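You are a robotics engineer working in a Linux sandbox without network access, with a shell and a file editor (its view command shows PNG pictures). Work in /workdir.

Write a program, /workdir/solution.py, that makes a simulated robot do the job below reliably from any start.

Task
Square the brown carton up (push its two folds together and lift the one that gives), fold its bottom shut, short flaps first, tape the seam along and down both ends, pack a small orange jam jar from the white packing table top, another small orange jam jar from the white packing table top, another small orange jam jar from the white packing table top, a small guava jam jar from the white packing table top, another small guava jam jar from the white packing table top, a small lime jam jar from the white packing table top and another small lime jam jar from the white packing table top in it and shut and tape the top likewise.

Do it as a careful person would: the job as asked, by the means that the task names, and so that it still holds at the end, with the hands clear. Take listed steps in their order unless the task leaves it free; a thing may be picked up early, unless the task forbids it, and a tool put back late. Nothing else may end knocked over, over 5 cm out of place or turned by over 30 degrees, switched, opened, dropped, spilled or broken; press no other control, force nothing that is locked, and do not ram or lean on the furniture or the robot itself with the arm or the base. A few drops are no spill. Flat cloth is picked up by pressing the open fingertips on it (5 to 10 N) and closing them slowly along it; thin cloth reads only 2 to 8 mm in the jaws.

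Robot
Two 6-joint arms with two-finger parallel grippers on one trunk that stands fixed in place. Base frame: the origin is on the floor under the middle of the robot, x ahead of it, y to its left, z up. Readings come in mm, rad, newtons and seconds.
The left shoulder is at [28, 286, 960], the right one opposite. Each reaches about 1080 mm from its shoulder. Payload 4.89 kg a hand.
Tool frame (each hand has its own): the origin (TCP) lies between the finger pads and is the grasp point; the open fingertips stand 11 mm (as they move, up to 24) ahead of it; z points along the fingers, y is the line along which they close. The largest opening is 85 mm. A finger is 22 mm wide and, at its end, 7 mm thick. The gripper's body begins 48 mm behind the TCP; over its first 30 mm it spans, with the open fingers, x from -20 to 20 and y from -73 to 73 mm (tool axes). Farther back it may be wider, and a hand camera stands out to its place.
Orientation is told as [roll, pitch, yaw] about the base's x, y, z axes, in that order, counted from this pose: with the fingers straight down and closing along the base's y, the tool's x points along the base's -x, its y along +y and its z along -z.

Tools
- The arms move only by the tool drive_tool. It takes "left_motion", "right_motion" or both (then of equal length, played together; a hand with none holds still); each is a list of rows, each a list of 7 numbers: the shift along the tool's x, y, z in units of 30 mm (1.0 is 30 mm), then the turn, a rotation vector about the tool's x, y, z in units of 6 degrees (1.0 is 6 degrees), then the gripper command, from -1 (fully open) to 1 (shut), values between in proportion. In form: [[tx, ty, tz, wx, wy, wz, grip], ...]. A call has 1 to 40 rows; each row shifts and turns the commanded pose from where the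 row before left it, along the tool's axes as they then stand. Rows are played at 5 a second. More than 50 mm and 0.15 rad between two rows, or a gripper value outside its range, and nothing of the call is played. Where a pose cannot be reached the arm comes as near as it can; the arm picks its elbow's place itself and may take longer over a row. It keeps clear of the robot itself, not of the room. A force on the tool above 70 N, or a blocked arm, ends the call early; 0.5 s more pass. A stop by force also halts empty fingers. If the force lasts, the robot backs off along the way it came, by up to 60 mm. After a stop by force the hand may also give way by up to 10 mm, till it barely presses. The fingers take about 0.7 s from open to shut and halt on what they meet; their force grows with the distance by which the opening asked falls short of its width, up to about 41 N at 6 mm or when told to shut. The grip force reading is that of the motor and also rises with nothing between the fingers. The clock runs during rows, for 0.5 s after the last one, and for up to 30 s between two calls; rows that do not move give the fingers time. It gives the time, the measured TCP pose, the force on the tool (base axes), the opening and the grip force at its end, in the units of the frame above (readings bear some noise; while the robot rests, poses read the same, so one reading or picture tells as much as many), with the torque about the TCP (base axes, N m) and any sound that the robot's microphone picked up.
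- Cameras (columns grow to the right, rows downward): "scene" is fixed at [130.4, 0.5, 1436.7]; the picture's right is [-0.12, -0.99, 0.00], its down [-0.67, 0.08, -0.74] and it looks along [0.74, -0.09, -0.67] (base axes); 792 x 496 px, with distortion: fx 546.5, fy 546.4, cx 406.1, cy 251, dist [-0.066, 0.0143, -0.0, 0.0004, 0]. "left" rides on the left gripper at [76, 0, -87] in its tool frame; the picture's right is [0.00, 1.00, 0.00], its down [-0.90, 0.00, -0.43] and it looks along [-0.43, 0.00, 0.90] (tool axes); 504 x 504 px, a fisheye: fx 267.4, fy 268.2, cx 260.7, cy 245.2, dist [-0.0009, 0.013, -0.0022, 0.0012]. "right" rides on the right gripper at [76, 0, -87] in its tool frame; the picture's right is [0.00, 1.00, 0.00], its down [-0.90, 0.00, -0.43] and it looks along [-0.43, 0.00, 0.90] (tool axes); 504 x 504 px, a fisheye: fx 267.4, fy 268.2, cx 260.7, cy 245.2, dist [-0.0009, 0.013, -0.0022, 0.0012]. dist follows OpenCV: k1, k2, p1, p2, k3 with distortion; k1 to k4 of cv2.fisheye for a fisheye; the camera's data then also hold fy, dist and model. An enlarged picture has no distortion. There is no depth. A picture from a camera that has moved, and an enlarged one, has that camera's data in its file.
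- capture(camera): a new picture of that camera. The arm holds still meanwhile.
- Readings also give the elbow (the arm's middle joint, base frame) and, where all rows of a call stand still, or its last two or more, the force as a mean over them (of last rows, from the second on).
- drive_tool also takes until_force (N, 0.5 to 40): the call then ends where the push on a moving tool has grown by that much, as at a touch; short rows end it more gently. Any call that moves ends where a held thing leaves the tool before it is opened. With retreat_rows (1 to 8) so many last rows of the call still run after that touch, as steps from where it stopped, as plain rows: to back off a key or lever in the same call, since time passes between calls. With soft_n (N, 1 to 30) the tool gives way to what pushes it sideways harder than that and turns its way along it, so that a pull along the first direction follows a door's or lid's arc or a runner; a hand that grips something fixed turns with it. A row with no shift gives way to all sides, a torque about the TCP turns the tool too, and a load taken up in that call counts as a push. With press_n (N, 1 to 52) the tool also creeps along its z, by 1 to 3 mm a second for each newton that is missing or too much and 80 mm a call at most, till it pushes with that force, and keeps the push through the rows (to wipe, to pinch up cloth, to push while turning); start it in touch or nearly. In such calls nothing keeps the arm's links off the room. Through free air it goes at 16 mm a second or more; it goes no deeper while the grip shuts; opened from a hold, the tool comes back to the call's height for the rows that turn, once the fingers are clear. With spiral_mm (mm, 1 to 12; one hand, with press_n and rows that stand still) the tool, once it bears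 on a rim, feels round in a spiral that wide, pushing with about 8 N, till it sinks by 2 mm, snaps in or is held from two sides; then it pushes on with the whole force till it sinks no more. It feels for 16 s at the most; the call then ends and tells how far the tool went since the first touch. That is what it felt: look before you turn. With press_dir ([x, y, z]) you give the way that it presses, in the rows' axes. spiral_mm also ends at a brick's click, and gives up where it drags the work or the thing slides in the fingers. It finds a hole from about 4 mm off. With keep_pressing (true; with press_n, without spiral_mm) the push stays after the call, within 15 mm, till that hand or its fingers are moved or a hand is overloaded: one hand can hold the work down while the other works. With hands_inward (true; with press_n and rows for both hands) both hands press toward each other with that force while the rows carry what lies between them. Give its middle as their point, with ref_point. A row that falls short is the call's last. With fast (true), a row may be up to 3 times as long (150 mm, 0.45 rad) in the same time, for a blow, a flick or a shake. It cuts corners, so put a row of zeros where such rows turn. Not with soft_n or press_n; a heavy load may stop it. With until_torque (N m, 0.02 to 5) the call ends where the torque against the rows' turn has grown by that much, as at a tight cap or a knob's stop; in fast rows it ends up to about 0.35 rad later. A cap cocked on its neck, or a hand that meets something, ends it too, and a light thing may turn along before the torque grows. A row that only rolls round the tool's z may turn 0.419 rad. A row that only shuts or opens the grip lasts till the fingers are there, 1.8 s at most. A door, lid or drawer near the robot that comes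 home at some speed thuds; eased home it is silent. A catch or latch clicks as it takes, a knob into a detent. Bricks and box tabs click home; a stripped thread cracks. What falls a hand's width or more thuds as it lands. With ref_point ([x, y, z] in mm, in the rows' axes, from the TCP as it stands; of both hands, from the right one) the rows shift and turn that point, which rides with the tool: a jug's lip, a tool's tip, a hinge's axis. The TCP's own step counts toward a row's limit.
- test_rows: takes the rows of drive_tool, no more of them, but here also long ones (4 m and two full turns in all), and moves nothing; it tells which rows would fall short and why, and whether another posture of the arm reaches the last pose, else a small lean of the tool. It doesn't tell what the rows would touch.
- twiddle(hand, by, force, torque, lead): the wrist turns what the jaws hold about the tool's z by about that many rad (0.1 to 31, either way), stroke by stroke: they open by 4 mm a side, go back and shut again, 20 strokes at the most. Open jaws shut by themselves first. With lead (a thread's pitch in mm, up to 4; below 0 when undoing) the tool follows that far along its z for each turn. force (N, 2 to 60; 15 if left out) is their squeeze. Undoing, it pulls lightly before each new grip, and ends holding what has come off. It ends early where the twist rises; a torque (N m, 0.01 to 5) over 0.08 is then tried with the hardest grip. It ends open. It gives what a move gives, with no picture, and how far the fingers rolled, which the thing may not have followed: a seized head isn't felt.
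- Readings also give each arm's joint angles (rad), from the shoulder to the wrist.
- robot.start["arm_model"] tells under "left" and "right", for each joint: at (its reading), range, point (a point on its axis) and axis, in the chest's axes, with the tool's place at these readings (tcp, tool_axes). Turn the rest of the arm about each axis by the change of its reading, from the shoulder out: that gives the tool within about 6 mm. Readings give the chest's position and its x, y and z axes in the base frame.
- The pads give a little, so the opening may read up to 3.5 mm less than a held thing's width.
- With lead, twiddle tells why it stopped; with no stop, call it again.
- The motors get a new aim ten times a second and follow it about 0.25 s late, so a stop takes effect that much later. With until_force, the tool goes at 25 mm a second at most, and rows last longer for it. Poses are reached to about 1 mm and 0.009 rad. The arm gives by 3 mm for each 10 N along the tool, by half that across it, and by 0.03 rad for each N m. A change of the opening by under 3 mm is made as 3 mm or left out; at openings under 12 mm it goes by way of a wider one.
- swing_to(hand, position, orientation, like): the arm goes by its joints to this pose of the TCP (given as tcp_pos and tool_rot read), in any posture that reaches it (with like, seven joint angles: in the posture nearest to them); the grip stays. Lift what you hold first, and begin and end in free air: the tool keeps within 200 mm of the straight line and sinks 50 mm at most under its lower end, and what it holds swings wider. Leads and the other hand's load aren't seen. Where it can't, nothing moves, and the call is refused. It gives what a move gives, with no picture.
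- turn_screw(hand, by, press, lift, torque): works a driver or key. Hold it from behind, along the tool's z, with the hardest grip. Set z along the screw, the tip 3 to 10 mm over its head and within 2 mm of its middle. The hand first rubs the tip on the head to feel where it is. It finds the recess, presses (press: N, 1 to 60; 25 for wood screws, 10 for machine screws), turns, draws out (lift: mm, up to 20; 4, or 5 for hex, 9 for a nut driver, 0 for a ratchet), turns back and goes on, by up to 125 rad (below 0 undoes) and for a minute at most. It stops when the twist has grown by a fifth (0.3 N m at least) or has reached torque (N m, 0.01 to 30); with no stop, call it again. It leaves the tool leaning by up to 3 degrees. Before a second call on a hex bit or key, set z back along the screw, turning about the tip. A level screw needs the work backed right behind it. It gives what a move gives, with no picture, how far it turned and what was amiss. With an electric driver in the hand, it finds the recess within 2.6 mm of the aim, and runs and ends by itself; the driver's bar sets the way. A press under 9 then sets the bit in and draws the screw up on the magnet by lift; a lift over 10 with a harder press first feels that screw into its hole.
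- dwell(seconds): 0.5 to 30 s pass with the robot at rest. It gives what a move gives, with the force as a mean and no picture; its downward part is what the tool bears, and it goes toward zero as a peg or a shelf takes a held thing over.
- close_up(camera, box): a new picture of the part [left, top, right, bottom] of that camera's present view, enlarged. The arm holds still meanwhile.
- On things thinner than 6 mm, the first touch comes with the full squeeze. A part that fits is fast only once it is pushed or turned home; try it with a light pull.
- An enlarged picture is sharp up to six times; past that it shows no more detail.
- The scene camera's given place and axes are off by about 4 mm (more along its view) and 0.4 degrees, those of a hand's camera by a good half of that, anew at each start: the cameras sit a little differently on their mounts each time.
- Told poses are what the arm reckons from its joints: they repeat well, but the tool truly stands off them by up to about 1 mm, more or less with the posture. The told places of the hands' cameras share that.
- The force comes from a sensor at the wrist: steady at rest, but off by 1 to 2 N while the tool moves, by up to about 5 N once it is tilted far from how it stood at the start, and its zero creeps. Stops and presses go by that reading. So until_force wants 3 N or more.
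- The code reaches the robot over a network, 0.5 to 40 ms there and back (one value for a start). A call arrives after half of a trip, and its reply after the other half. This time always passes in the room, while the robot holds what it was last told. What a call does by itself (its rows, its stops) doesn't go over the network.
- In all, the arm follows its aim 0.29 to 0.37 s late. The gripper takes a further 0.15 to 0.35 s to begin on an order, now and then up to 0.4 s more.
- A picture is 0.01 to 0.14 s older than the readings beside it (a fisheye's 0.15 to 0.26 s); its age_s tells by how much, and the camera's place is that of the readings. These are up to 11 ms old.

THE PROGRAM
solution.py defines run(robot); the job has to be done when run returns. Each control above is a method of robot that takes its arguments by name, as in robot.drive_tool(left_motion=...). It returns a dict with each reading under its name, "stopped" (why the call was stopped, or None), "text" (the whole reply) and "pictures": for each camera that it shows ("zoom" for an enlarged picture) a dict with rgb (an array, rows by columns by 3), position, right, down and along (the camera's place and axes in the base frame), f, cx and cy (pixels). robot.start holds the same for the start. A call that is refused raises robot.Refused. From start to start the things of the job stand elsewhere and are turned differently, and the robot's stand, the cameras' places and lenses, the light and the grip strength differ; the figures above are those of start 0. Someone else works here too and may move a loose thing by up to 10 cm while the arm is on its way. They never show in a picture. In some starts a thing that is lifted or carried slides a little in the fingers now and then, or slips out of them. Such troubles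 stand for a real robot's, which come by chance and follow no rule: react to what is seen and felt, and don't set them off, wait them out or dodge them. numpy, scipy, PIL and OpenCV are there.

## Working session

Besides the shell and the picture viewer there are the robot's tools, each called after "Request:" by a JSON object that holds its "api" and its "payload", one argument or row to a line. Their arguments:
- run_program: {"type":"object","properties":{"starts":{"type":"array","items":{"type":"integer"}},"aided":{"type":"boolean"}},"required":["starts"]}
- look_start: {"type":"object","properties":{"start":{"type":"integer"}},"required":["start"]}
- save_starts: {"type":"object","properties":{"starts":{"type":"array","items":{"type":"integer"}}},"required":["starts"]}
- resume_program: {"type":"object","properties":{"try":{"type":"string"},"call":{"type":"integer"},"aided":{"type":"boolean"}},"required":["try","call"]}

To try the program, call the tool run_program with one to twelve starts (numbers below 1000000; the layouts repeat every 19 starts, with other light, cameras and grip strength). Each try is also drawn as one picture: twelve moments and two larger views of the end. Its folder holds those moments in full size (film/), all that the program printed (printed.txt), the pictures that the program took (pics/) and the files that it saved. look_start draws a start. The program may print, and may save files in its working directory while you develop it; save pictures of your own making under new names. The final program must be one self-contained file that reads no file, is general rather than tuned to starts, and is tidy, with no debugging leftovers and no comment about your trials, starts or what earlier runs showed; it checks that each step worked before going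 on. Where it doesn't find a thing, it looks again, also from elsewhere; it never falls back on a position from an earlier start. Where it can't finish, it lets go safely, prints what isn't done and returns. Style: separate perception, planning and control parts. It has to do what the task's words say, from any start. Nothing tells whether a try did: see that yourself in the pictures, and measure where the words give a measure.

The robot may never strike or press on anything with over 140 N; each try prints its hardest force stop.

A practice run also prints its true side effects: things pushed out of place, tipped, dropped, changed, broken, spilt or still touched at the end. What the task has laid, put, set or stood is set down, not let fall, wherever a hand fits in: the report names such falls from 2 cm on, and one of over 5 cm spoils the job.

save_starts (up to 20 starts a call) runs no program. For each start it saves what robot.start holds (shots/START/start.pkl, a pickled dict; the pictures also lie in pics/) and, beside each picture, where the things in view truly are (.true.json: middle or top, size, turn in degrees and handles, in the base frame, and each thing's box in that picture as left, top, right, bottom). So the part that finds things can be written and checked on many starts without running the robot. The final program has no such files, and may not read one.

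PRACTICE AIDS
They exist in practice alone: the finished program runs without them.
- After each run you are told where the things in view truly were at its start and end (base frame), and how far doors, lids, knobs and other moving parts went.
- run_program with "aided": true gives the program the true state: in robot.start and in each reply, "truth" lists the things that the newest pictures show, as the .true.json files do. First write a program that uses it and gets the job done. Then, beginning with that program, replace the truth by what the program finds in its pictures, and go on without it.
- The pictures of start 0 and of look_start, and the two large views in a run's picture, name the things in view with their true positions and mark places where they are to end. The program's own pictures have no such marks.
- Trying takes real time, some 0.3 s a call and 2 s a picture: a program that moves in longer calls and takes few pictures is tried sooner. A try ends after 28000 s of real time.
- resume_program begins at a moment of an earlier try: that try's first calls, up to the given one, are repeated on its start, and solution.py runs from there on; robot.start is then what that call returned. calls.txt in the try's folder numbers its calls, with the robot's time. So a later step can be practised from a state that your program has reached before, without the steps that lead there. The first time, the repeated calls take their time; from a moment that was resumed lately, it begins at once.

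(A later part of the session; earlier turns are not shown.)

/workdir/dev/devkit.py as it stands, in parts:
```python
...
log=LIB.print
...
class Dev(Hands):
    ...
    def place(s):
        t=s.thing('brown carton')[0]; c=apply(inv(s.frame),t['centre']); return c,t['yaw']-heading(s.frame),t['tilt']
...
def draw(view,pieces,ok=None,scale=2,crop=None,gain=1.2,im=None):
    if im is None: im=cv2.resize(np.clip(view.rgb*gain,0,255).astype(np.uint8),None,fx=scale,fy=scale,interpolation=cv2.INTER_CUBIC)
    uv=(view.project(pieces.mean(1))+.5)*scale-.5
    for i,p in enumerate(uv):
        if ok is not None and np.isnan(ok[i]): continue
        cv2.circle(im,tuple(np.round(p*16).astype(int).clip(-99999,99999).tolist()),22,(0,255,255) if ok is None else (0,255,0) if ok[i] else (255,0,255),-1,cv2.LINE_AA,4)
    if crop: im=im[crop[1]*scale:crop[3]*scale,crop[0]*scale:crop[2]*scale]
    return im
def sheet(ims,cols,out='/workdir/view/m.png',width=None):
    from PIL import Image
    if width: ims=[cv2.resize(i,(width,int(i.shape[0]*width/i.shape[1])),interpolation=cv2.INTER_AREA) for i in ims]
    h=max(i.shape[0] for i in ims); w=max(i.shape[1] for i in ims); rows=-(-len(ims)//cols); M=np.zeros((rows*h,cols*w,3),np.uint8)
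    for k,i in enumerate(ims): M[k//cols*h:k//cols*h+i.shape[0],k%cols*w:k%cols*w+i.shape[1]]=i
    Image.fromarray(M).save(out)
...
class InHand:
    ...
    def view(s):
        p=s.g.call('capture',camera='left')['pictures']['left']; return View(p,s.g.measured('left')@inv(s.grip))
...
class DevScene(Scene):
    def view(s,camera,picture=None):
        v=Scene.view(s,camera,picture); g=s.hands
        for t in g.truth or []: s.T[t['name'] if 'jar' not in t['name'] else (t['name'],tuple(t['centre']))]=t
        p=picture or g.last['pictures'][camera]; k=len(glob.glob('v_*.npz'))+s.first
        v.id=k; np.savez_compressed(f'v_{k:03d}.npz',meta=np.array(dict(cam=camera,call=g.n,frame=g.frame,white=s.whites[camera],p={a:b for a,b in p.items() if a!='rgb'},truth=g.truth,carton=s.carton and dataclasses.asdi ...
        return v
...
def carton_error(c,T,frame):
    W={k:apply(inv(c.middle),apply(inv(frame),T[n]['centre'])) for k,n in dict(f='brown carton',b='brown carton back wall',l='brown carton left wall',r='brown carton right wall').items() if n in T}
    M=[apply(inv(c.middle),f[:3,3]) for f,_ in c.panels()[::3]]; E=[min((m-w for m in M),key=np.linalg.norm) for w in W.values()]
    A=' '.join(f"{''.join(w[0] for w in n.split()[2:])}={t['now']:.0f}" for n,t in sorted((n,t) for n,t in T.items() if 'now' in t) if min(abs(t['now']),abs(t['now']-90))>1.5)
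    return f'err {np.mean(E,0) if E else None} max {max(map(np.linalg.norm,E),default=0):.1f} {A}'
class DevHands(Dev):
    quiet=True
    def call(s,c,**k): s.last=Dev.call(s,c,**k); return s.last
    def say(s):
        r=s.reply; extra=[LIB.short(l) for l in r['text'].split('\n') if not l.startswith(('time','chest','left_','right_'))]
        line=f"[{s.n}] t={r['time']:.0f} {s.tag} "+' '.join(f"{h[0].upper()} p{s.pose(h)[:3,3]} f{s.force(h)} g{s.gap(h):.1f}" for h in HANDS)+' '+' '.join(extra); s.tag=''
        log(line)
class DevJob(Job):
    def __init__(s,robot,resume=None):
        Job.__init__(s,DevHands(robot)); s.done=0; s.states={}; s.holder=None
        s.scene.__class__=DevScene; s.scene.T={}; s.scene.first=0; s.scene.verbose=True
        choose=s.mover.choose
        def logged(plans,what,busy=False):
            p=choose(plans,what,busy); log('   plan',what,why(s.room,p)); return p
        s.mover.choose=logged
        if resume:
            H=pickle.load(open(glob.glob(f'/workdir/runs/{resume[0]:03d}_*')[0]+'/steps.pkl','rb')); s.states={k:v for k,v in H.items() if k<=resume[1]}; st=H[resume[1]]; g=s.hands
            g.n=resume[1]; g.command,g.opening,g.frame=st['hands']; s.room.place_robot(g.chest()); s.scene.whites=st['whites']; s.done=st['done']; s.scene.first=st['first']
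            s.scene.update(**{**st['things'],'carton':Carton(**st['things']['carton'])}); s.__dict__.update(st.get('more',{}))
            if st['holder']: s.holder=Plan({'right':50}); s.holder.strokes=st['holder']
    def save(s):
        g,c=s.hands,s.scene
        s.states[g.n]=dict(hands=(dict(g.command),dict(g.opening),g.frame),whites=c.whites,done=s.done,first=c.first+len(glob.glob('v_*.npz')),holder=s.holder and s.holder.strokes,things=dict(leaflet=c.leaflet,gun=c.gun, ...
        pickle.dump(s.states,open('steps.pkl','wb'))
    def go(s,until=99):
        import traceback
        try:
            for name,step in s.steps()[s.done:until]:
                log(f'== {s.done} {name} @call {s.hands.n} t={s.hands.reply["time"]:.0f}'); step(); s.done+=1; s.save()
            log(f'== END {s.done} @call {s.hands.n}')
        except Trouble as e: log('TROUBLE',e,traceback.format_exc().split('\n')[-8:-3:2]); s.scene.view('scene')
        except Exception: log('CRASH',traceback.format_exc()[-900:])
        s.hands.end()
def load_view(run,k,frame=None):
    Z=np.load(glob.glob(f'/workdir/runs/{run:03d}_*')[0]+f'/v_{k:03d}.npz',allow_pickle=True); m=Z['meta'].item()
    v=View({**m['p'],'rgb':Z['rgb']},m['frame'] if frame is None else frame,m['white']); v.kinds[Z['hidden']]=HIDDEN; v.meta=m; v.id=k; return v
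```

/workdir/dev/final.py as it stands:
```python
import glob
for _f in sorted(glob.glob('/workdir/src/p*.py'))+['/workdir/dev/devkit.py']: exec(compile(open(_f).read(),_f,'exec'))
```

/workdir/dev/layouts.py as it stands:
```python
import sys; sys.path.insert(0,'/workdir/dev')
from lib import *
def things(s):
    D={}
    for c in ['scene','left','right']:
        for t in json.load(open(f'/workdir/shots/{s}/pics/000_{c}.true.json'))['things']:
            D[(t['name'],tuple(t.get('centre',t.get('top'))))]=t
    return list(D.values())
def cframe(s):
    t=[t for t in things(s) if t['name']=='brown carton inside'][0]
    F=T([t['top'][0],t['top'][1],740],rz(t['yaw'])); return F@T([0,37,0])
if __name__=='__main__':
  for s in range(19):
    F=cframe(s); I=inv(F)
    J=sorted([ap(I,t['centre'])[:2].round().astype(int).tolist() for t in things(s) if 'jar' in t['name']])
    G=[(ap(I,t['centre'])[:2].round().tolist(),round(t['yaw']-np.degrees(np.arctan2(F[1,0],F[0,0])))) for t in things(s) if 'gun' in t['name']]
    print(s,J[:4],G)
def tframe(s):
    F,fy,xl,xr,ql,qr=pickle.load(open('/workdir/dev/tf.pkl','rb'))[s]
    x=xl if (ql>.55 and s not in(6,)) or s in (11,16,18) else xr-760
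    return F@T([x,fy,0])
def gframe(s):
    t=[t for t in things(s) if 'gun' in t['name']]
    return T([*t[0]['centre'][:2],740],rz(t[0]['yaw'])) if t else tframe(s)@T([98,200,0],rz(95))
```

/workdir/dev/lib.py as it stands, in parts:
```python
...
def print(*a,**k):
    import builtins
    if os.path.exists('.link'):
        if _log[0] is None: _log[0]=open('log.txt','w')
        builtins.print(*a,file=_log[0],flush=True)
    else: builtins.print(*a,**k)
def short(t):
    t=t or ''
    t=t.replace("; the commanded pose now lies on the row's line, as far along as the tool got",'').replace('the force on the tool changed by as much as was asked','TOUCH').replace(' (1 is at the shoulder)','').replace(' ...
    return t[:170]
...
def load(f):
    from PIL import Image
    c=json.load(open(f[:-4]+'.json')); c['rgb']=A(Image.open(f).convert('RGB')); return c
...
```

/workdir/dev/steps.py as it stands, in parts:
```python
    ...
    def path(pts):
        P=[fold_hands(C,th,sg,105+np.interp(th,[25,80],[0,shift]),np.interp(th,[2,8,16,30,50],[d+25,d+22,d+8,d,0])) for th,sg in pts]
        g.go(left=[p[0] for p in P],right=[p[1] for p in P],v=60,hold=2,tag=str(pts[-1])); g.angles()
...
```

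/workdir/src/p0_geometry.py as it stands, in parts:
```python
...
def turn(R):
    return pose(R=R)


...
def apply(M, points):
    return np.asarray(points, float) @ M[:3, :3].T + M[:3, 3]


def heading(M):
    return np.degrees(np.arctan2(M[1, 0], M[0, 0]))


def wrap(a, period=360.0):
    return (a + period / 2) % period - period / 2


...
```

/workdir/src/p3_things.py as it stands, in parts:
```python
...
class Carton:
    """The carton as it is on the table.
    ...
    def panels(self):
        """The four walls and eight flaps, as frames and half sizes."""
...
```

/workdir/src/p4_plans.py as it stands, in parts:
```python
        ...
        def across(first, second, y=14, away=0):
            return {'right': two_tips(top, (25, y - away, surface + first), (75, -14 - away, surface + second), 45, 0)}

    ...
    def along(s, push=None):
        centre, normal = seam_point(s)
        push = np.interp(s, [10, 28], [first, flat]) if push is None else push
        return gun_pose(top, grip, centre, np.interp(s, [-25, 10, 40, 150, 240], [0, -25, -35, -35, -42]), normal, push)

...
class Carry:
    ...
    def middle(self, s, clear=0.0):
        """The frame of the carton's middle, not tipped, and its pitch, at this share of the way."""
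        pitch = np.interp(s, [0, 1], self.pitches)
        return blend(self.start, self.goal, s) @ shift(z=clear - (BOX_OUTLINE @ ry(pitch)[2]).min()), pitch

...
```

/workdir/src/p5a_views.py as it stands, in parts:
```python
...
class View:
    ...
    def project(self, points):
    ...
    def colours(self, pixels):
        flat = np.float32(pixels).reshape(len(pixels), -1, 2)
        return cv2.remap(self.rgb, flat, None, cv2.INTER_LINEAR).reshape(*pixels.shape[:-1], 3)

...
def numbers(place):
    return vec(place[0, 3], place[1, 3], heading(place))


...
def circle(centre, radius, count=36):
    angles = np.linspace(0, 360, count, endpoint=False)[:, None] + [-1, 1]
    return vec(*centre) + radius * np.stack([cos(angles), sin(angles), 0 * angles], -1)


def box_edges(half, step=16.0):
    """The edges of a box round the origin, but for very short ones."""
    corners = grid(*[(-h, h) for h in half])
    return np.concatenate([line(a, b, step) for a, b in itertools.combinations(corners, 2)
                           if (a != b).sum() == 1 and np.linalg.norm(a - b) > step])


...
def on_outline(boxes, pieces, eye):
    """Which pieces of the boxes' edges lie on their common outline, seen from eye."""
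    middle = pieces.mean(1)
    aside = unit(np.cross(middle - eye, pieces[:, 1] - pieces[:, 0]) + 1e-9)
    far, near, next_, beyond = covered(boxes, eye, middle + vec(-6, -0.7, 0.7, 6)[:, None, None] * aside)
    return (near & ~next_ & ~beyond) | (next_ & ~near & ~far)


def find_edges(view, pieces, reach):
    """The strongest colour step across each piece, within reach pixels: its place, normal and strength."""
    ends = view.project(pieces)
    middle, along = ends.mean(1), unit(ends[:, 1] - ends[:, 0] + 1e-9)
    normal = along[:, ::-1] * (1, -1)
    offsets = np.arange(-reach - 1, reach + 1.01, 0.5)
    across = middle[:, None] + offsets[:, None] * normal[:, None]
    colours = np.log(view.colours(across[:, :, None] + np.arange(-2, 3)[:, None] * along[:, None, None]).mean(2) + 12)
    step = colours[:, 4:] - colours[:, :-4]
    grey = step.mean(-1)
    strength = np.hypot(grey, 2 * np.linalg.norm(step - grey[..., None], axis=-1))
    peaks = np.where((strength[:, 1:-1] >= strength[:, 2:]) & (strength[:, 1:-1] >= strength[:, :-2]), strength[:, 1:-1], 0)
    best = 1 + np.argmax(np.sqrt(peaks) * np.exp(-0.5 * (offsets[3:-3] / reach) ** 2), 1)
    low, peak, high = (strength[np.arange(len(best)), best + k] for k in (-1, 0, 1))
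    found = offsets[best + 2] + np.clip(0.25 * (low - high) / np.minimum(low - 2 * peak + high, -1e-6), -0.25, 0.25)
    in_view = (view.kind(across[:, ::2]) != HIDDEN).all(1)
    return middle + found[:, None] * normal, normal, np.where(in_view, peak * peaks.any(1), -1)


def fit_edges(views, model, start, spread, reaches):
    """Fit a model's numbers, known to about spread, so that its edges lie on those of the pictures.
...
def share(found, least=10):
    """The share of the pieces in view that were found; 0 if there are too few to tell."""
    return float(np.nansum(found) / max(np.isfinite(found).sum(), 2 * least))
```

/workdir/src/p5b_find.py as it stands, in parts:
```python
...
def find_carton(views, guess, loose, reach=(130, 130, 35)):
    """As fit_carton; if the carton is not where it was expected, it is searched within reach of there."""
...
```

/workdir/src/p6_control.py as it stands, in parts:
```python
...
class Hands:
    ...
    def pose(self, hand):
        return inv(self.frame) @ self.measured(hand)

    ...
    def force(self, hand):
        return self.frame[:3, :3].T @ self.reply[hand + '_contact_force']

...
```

```bash
cd /workdir && python3 - <<'E'
import re
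p='dev/devkit.py'; t=open(p).read()
a=t.index("class DevHands(Dev):"); b=t.index("class DevJob(Job):")
t=t[:a]+'''class DevHands(Dev):
    moved=HANDS
    def call(s,c,**k):
        s.last=Dev.call(s,c,**k)
        if c=='drive_tool': s.moved=[h for h in HANDS if h+'_motion' in k]
        return s.last
    def say(s):
        r=s.reply; extra=[LIB.short(l) for l in r['text'].split('\\n') if not l.startswith(('time','chest','left_','right_')) and 'joints allow' not in l]
        I=lambda v:','.join(f'{x:.0f}' for x in v)
        line=f"[{s.n}] {s.tag} "+' '.join(f"{h[0].upper()} {I(s.pose(h)[:3,3])} f{I(s.force(h))} g{s.gap(h):.0f}" for h in HANDS if h in s.moved or np.linalg.norm(s.force(h))>7)+' '+' '.join(extra); s.tag=''
        log(line)
'''+t[b:]
open(p,'w').write(t)
E
cat > go <<'E'
#!/bin/bash
# go until [run call]  -> writes the dev stub
if [ -n "$2" ]; then R=",resume=($2,$3)"; fi
cat > /workdir/solution.py <<P
import sys; sys.path.insert(0,'/workdir/dev')
from final import *
def run(robot): DevJob(robot$R).go($1)
P
E
chmod +x go; ./go 5 42 49; cat solution.py
```

```text
import sys; sys.path.insert(0,'/workdir/dev')
from final import *
def run(robot): DevJob(robot,resume=(42,49)).go(5)
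```

Request:
{"api": "resume_program", "payload": {
  "try": "042_start12",
  "call": 49,
  "aided": true
}}

```text
start 12: the program ran to its end; ended at 212 s after 59 calls; force stops 0; side effects: none; picture: runs/043_start12/film.png
truly, at the start (base frame, mm): brown carton middle [582.0, 14.0, 742.0], turned -35.0 degrees; small orange jam jar middle [832.0, -280.0, 766.0], turned -36.0 degrees; brown carton inside top [560.0, -16.0, 813.0], turned -35.0 degrees; small orange jam jar middle [811.0, -145.0, 766.0], turned -53.0 degrees; small orange jam jar middle [767.0, -218.0, 766.0], turned -56.0 degrees; small guava jam jar middle [903.0, -209.0, 766.0], turned -46.0 degrees; small guava jam jar middle [848.0, -90.0, 766.0], turned -47.0 degrees; small lime jam jar middle [899.0, -42.0, 766.0], turned -34.0 degrees; small lime jam jar middle [975.0, -122.0, 766.0], turned -31.0 degrees; brown carton back bottom flap middle [650.0, -131.0, 751.0], turned to 0.0 degrees (shut 90.0, open 0.0); red tape gun middle [492.0, 234.0, 769.0], turned 50.0 degrees; brown carton left top flap middle [596.0, 96.0, 748.0], turned to 0.0 degrees (shut 90.0, open 0.0); brown carton front top flap middle [627.0, 78.0, 742.0], turned to 0.0 degrees (shut 90.0, open 0.0); brown carton left wall middle [553.0, 34.0, 748.0], turned to 2.0 degrees (shut 90.0, open 0.0); brown carton back wall middle [696.0, -67.0, 751.0], turned to 178.0 degrees (shut 90.0, open 0.0); brown carton front bottom flap middle [536.0, -50.0, 742.0], turned to 0.0 degrees (shut 90.0, open 0.0)
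truly, at the end (base frame, mm): brown carton middle [693.0, -24.0, 854.0], turned 57.0 degrees; small orange jam jar middle [832.0, -280.0, 766.0], turned -36.0 degrees; brown carton inside top [633.0, 15.0, 891.0], turned 57.0 degrees; small orange jam jar middle [811.0, -145.0, 766.0], turned -53.0 degrees; small orange jam jar middle [767.0, -218.0, 766.0], turned -56.0 degrees; small guava jam jar middle [903.0, -209.0, 766.0], turned -46.0 degrees; small guava jam jar middle [848.0, -90.0, 766.0], turned -47.0 degrees; small lime jam jar middle [899.0, -42.0, 766.0], turned -34.0 degrees; small lime jam jar middle [975.0, -122.0, 766.0], turned -31.0 degrees; brown carton left bottom flap middle [593.0, -45.0, 893.0], turned to 90.0 degrees (shut 90.0, open 0.0); brown carton back bottom flap middle [602.0, 33.0, 897.0], turned to 90.3 degrees (shut 90.0, open 0.0); brown carton back wall middle [572.0, 53.0, 854.0], turned to 89.2 degrees (shut 90.0, open 0.0); brown carton left wall middle [573.0, -75.0, 854.0], turned to 90.8 degrees (shut 90.0, open 0.0); brown carton front bottom flap middle [663.0, -5.0, 897.0], turned to 90.3 degrees (shut 90.0, open 0.0); brown carton right bottom flap middle [672.0, 74.0, 893.0], turned to 90.0 degrees (shut 90.0, open 0.0); brown carton right wall middle [691.0, 104.0, 854.0], turned to 90.8 degrees (shut 90.0, open 0.0)
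truly, parts that move: brown carton back bottom flap turns from 90 (shut) to 0 (open) degrees: 0 at the start, 0 to 91 on the way, 90.3 at the end; brown carton left top flap turns from 90 (shut) to 0 (open) degrees: 0 at the start, 0 to 0 on the way, 0 at the end; brown carton front top flap turns from 90 (shut) to 0 (open) degrees: 0 at the start, -0.6 to 0 on the way, -0.5 at the end; brown carton left wall turns from 90 (shut) to 0 (open) degrees: 2 at the start, 2 to 135 on the way, 90.8 at the end; brown carton back wall turns from 90 (shut) to 0 (open) degrees: 178 at the start, 45 to 178 on the way, 89.2 at the end; brown carton front bottom flap turns from 90 (shut) to 0 (open) degrees: 0 at the start, 0 to 90.3 on the way, 90.3 at the end; brown carton left bottom flap turns from 90 (shut) to 0 (open) degrees: 0 at the start, -0.9 to 103.6 on the way, 90 at the end; brown carton back top flap turns from 90 (shut) to 0 (open) degrees: 0 at the start, 0 to 1.4 on the way, 1.4 at the end
```

```bash
cd /workdir && ./lg 100
```

```text
/workdir/runs/043_start12
== 3 fold the bottom shut @call 49 t=91
   plan fold the short flaps pair 14
[50]  L 318,301,291 f1,-1,-0 g0 R 392,21,296 f-1,0,0 g85 
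[54] lower L 322,285,229 f1,-1,-0 g0 R 387,48,238 f-1,1,0 g85 
[55] fold L 336,213,176 f1,-0,2 g0 R 370,133,178 f-0,-1,4 g85 
[56] bridge R 369,142,153 f-0,-0,5 g86 
[57] leave L 328,254,252 f1,-2,-2 g0 
[58]  L 217,77,333 f1,0,-2 g0 
   carton v22 q0.71 [348.4 138.6 101.5] moved [-1.   1.1  0.3] c89.8 [97.  97.   4.8 -1.5] | err [-3.3 -0.5  0.1] max 4.3 lbf=103 rbf=102
   jars v22 9->10 seen l35 l4
   plan fold the left flap l self 100
[60]  L 215,112,307 f1,-0,-1 g0 
[61] lower L 237,116,247 f0,0,-1 g0 
[62] fold L 304,129,187 f3,1,6 g0 
[63] press L 304,129,183 f3,1,10 g0 
[64] release L 303,129,183 f0,0,11 g0 R 368,142,249 f-1,-0,-1 g85 
   plan fold the right flap r reach 21
[65]  L 303,129,183 f0,0,12 g0 R 449,209,310 f-1,0,-0 g50 
[66] lower L 303,129,183 f0,1,11 g0 R 443,208,246 f-1,1,0 g50 
[67] fold L 303,129,183 f1,2,11 g0 R 360,191,186 f-1,-0,6 g50 
[68] hold L 303,129,183 f-0,1,11 g0 R 345,185,181 f1,4,10 g51 
[69] leave L 255,119,253 f0,1,-3 g0 R 345,185,181 f0,3,11 g51 
[70]  L 289,145,372 f0,0,-2 g0 R 345,185,181 f-0,3,11 g51 
   carton v23 q0.71 [356.9 144.4 101.5] moved [ 4.  -9.5  0. ] c90.8 [90.  90.  90.  90.1] | err [ 0.7 -5.9  0.1] max 6.3 
   jars v23 10->12 seen o208 o232
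== 4 tape the bottom @call 71 t=138
   plan take the gun l table 12
[72]  L 124,125,118 f0,0,1 g55 R 345,185,181 f-0,3,11 g51 
   gun True [ 96.3 197.   94.9] err [-0.5 -0.1 -0.2]
[74]  L 121,123,118 f1,1,1 g55 R 345,185,181 f-0,3,11 g51 
[75] reach L 119,153,33 f0,1,1 g55 R 345,185,181 f-0,2,11 g51 
[76] grip L 119,153,33 f0,1,1 g22 R 345,185,181 f-0,3,11 g51 
[77] lift L 119,154,143 f0,1,-4 g22 R 345,185,181 f0,3,11 g51 
[78]  L 393,-51,323 f-1,0,-9 g22 R 345,185,181 f-1,2,11 g51 
[79] near L 387,-17,299 f-1,0,-8 g22 R 345,185,181 f-0,2,11 g51 
[81] near L 390,-16,308 f-1,1,-8 g22 R 345,185,181 f-0,3,11 g51 
[82] on L 386,1,310 f1,-4,-8 g22 R 345,185,181 f-0,3,11 g51 
[83] up L 362,118,353 f0,-1,-3 g22 R 345,185,181 f-0,3,11 g51 heard: rip, rip, rip
[84] top L 360,130,350 f-0,-1,-3 g22 R 345,185,181 f-0,3,11 g51 
[85] top L 360,130,350 f-1,0,-0 g22 R 345,185,181 f0,3,11 g51 
[86] join L 355,150,346 f-0,-2,-0 g22 R 345,185,181 f-0,3,10 g51 heard: rip
[87] aside R 344,184,185 f1,6,-11 g50 
[88] aside R 416,151,195 f0,2,1 g50 
[89] aside R 409,149,181 f3,2,10 g51 
[90] along L 314,357,334 f-1,-2,-1 g23 R 408,151,181 f-0,6,9 g51 heard: snap, rip, rip, rip
[91] over L 310,381,303 f-0,-1,-8 g22 R 408,151,181 f-0,5,10 g51 
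[92] round L 309,380,302 f-2,4,-9 g22 R 408,150,182 f1,1,10 g50 heard: rip
[93] round L 309,379,302 f-2,4,-9 g22 R 408,150,182 f1,0,11 g50 
[94] down L 309,379,259 f-2,4,-8 g22 R 408,150,182 f1,0,11 g50 heard: rip
[95] cut -44 L 312,367,266 f-2,6,-8 g22 R 408,149,182 f0,0,11 g50 heard: snap
[96] leave L 312,369,276 f-0,-1,-9 g22 R 408,149,182 f0,1,10 g50 
[97] leave L 312,369,367 f-0,-1,-9 g22 R 408,149,182 f1,1,10 g50 
[98] leave L 312,369,367 f-0,-0,-9 g22 R 452,158,256 f-0,2,1 g50 
[99]  L 119,146,89 f0,1,-3 g22 
[101]  L 119,143,45 f-0,2,-3 g22 
[102]  L 119,143,31 f-0,2,-2 g22 stopped in row 8 (left hand): TOUCH
[103] grip L 120,143,31 f0,2,1 g56 
[104]  L 125,88,101 f-0,2,1 g56 
[105]  L 225,81,333 f1,0,-2 g56 R 296,10,333 f-1,0,0 g50 
   carton v28 q0.66 [351.3 141.5 101.7] moved [-1.7  6.   0.2] c91.5 [90.  90.  89.8 90.3] | err [-0.2 -0.7  0.1] max 1.2 
   jars v28 12->13 seen o10 o11 g9 l10 l9 o7 o175 o46 o210 g47 o47
== END 5 @call 107
```

```bash
cd /workdir && cat > dev/t_cart.py <<'E'
import sys; sys.path.insert(0,'/workdir/dev')
from final import *
def show(run,k,scale=2):
    d=glob.glob(f'/workdir/runs/{run:03d}_*')[0]; e,loose,ids,T=pickle.load(open(f'{d}/c_{k:03d}.pkl','rb')); V=[load_view(run,i) for i in ids]
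    c,q=find_carton(V,Carton(**e),loose); print(run,k,round(q,2),numbers(c.place),round(c.corner,1),vec(*c.upper),carton_error(c,T,V[0].meta['frame']))
    boxes=c.panels(); P=np.concatenate([apply(f,box_edges(h)) for f,h in boxes]); ims=[]
    for v in V:
        on=on_outline(boxes,P,v.place); px,n,st=find_edges(v,P,2.5); miss=np.abs(((v.project(P.mean(1))-px)*n).sum(1))
        ok=np.where(on&(st>=0),(miss<1.5)&(st>0.04),np.nan); im=draw(v,P,ok,scale); uv=v.project(P.mean(1))*scale; lo=np.clip(uv.min(0)-50,0,None).astype(int); hi=(uv.max(0)+50).astype(int)
        ims.append(im[lo[1]:hi[1],lo[0]:hi[0]])
    return ims
if __name__=='__main__':
    run=int(sys.argv[1]); ims=sum((show(run,int(k)) for k in sys.argv[2:]),[]); sheet(ims,min(len(ims),3),width=520)
E
rm -f view/m.png; python3 dev/t_cart.py 43 22 23 28
```

```text
43 22 0.71 [348.4 138.6 101.5] 89.8 [97.  97.   4.8 -1.5] err [-3.3 -0.5  0.1] max 4.3 lbf=103 rbf=102
43 23 0.71 [356.9 144.4 101.5] 90.8 [90.  90.  90.  90.1] err [ 0.7 -5.9  0.1] max 6.3 
43 28 0.66 [351.3 141.5 101.7] 91.5 [90.  90.  89.8 90.3] err [-0.2 -0.7  0.1] max 1.2 
```

View /workdir/view/m.png

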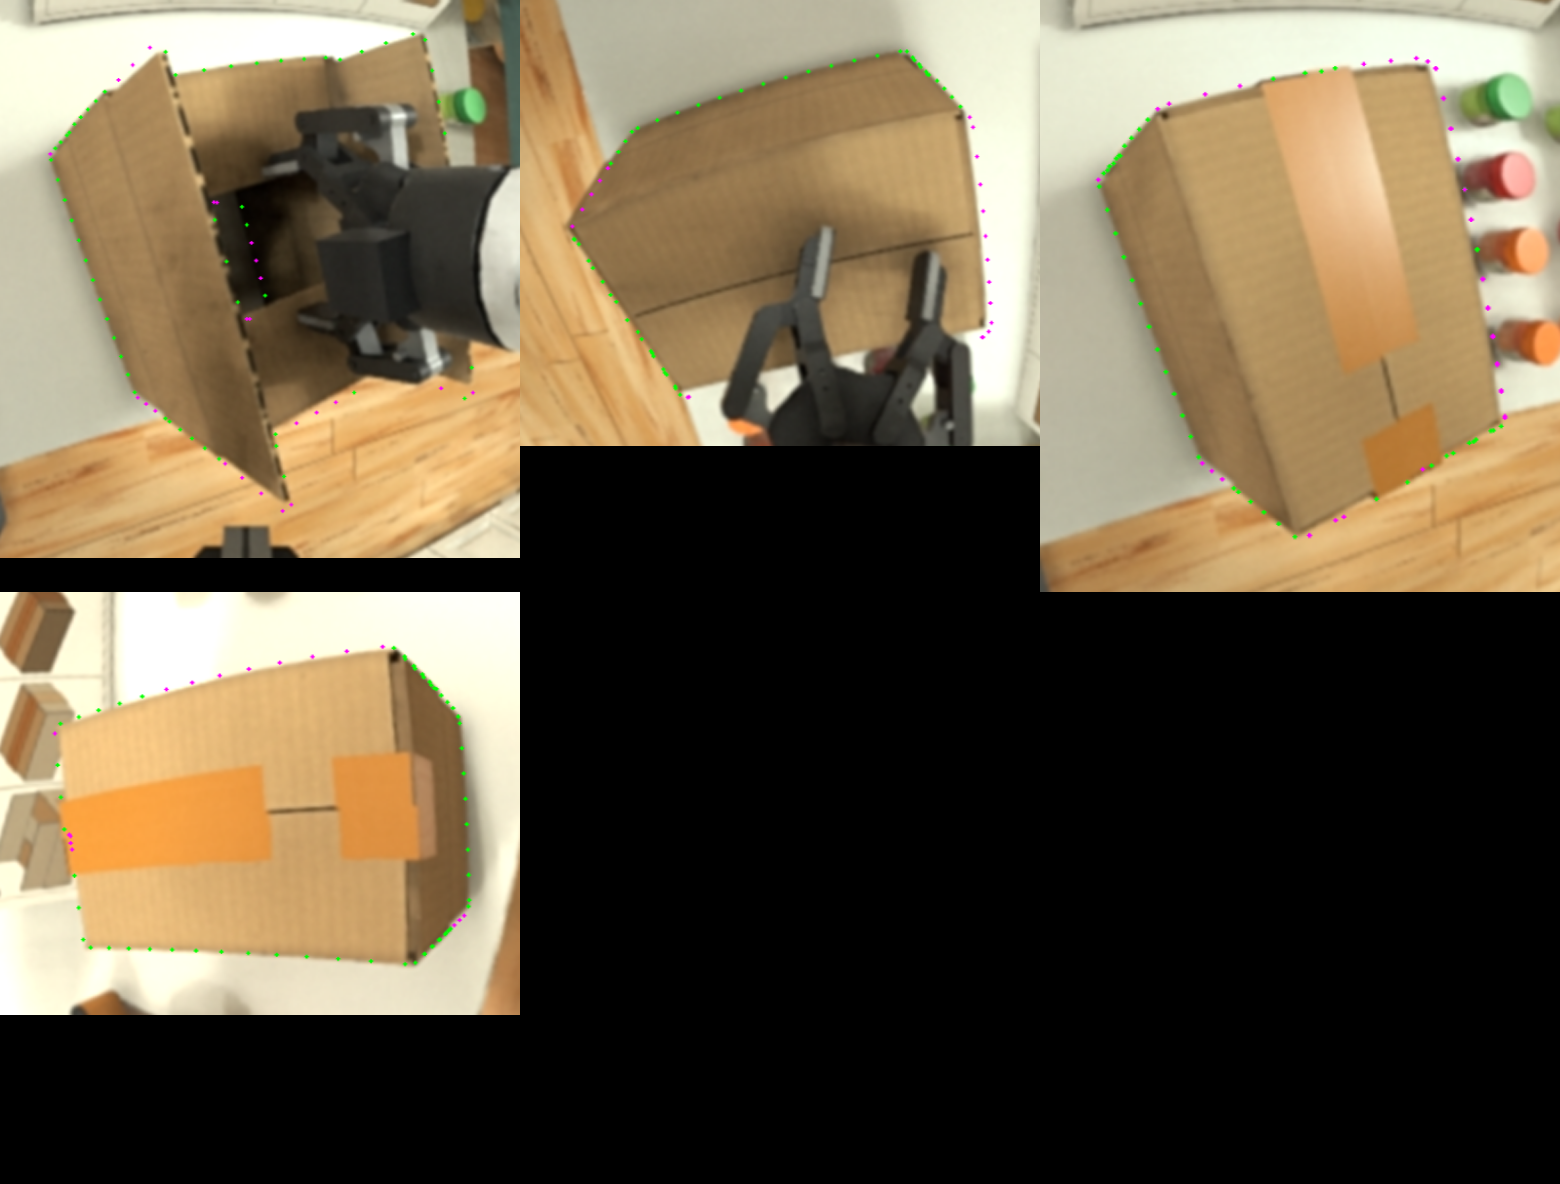

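```bash
cd /workdir && cat > dev/t_mount.py <<'E'
import sys; sys.path.insert(0,'/workdir/dev')
from final import *
for run in (42,43):
  for f in sorted(glob.glob(f'/workdir/runs/{run:03d}_*/c_*.pkl')):
    e,loose,ids,T=pickle.load(open(f,'rb')); V=[load_view(run,i) for i in ids]; fr=V[0].meta['frame']
    c,q=find_carton(V,Carton(**e),loose)
    W={k:apply(inv(c.middle),apply(inv(fr),T[n]['centre'])) for k,n in dict(f='brown carton',b='brown carton back wall',l='brown carton left wall',r='brown carton right wall').items() if n in T}
    M=[apply(inv(c.middle),f[:3,3]) for f,_ in c.panels()[::3]]; E=np.mean([min((m-w for m in M),key=np.linalg.norm) for w in W.values()],0)
    dyaw=wrap(T['brown carton']['yaw']-heading(fr)-heading(c.place),180)
    c=c.but(place=pose(-c.middle[:3,:3]@E*(1,1,0))@c.place@turn(rz(dyaw)))
    boxes=c.panels(); P=np.concatenate([apply(f,box_edges(h)) for f,h in boxes])
    for v in V:
        on=on_outline(boxes,P,v.place); Q=P[on]; home=v.pose
        def model(x,eye=None):
            if eye is not None: return np.ones(len(Q),bool)
            return apply(home@inv(pose(x[:3],Rotation.from_rotvec(np.radians(x[3:])).as_matrix()))@inv(home),Q)
        x,ok=fit_edges([v],model,np.zeros(6),vec(4,4,8,.3,.3,.3),(8,4,2.5))
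        print(run,v.id,v.meta['cam'],f'{q:.2f}->{share(ok):.2f}',x[:3],np.round(x[3:],2),f'dyaw {dyaw:.1f} dist {np.linalg.norm(v.place-c.middle[:3,3]):.0f}')
print(T['brown carton'])
E
python3 dev/t_mount.py
```

```text
42 8 left 0.95->0.91 [ 0.3  0.5 -2.1] [ 0.   0.1 -0.1] dyaw -0.1 dist 341
42 9 right 0.95->0.95 [1.1 0.9 2.1] [-0.1 -0.1  0.2] dyaw -0.1 dist 338
42 13 left 0.89->0.90 [ 0.7  0.3 -1.6] [-0.   0.   0.2] dyaw -0.3 dist 339
42 14 right 0.89->0.92 [ 0.5 -1.1 -1.3] [-0.  -0.   0.2] dyaw -0.3 dist 339
42 17 left 0.82->0.88 [ 0.   0.9 -3.9] [ 0.   0.  -0.1] dyaw -0.1 dist 343
42 18 right 0.82->0.91 [ 0.6 -2.1 -0.7] [-0.2 -0.1 -0.1] dyaw -0.1 dist 340
43 22 left 0.71->0.90 [-1.7  1.2 -5.7] [0.  0.2 0.3] dyaw -0.4 dist 338
43 23 left 0.71->0.88 [ 0.2  0.2 -7.7] [ 0.1 -0.1  0. ] dyaw -0.5 dist 341
43 27 left 0.66->0.90 [ 2.1  1.8 -5.5] [-0.1 -0.1 -0.2] dyaw 0.4 dist 337
43 28 right 0.66->0.88 [-1.1  0.2 -2.5] [-0.1  0.1 -0.2] dyaw 0.4 dist 338
{'name': 'brown carton', 'centre': [693.0, -24.0, 854.0], 'size': [210.0, 86.0, 4.0], 'yaw': 57.0, 'tilt': 90, 'foot_top_z': [811.0, 897.0]}
```

```bash
cd /workdir && python3 - <<'E'
p='src/p5a_views.py'; t=open(p).read()
t=t.replace("""    colours = np.log(view.colours(across[:, :, None] + np.arange(-2, 3)[:, None] * along[:, None, None]).mean(2) + 12)
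    step = colours[:, 4:] - colours[:, :-4]
""","""    colours = view.colours(across[:, :, None] + np.arange(-2, 3)[:, None] * along[:, None, None]).mean(2)
    step = (colours[:, 4:] - colours[:, :-4]) / (colours.mean(1, keepdims=True) + 12)
""")
open(p,'w').write(t)
E
python3 dev/t_mount.py | head -10
```

```text
42 8 left 0.95->0.94 [-0.   1.2  0.6] [-0.   0.1 -0.1] dyaw -0.0 dist 340
42 9 right 0.95->0.94 [1.3 1.1 2.7] [-0.  -0.   0.1] dyaw -0.0 dist 338
42 13 left 0.95->0.91 [ 0.8  0.  -1.2] [-0.  -0.   0.2] dyaw -0.3 dist 339
42 14 right 0.95->0.97 [ 0.6 -1.2 -0.9] [-0.1  0.   0.2] dyaw -0.3 dist 339
42 17 left 0.83->0.85 [ 1.1  1.  -3.6] [ 0.   0.  -0.1] dyaw -0.1 dist 343
42 18 right 0.83->0.96 [ 0.4 -1.6 -0.4] [-0.2  0.  -0.1] dyaw -0.1 dist 340
43 22 left 0.72->0.85 [-0.8  0.9 -5. ] [0.  0.1 0.3] dyaw -0.5 dist 338
43 23 left 0.72->0.93 [ 0.1 -0.1 -6.4] [ 0.1 -0.1  0. ] dyaw -0.4 dist 341
43 27 left 0.73->0.89 [ 2.3  1.5 -4.8] [-0.  -0.1 -0.3] dyaw 0.2 dist 337
43 28 right 0.73->0.89 [-1.5 -0.3 -1.3] [-0.1  0.1 -0.1] dyaw 0.2 dist 338
```

```bash
cd /workdir && cat > dev/t_jar.py <<'E'
import sys; sys.path.insert(0,'/workdir/dev')
from final import *
ims=[]
for run,k in ((42,4),(42,9),(43,27),(43,28)):
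    v=load_view(run,k); fr=v.meta['frame']
    if run==42 and k==4: v=load_view(run,k,load_view(42,9).meta['frame']); fr=load_view(42,9).meta['frame']
    J=[apply(inv(fr),t['centre'])*(1,1,0) for t in v.meta['truth'] if 'jar' in t['name']]
    if not J: continue
    P=np.concatenate([np.concatenate([circle(p+(0,0,z),r,12) for z,r in ((52,21),(42,21),(0,21.5))]) for p in J])
    im=draw(v,P,None,5); uv=v.project(P.mean(1))*5; lo=np.clip(uv.min(0)-30,0,None).astype(int); hi=(uv.max(0)+30).astype(int); ims.append(im[lo[1]:hi[1],lo[0]:hi[0]])
print([t for t in v.meta['truth'] if 'jar' in t['name']][:1])
sheet(ims,2,width=750)
E
rm -f view/m.png; python3 dev/t_jar.py
```

```text
[{'name': 'small orange jam jar', 'centre': [832.0, -280.0, 766.0], 'size': [43.0, 43.0, 52.0], 'yaw': -36.0, 'tilt': 0, 'foot_top_z': [740.0, 792.0]}]
```

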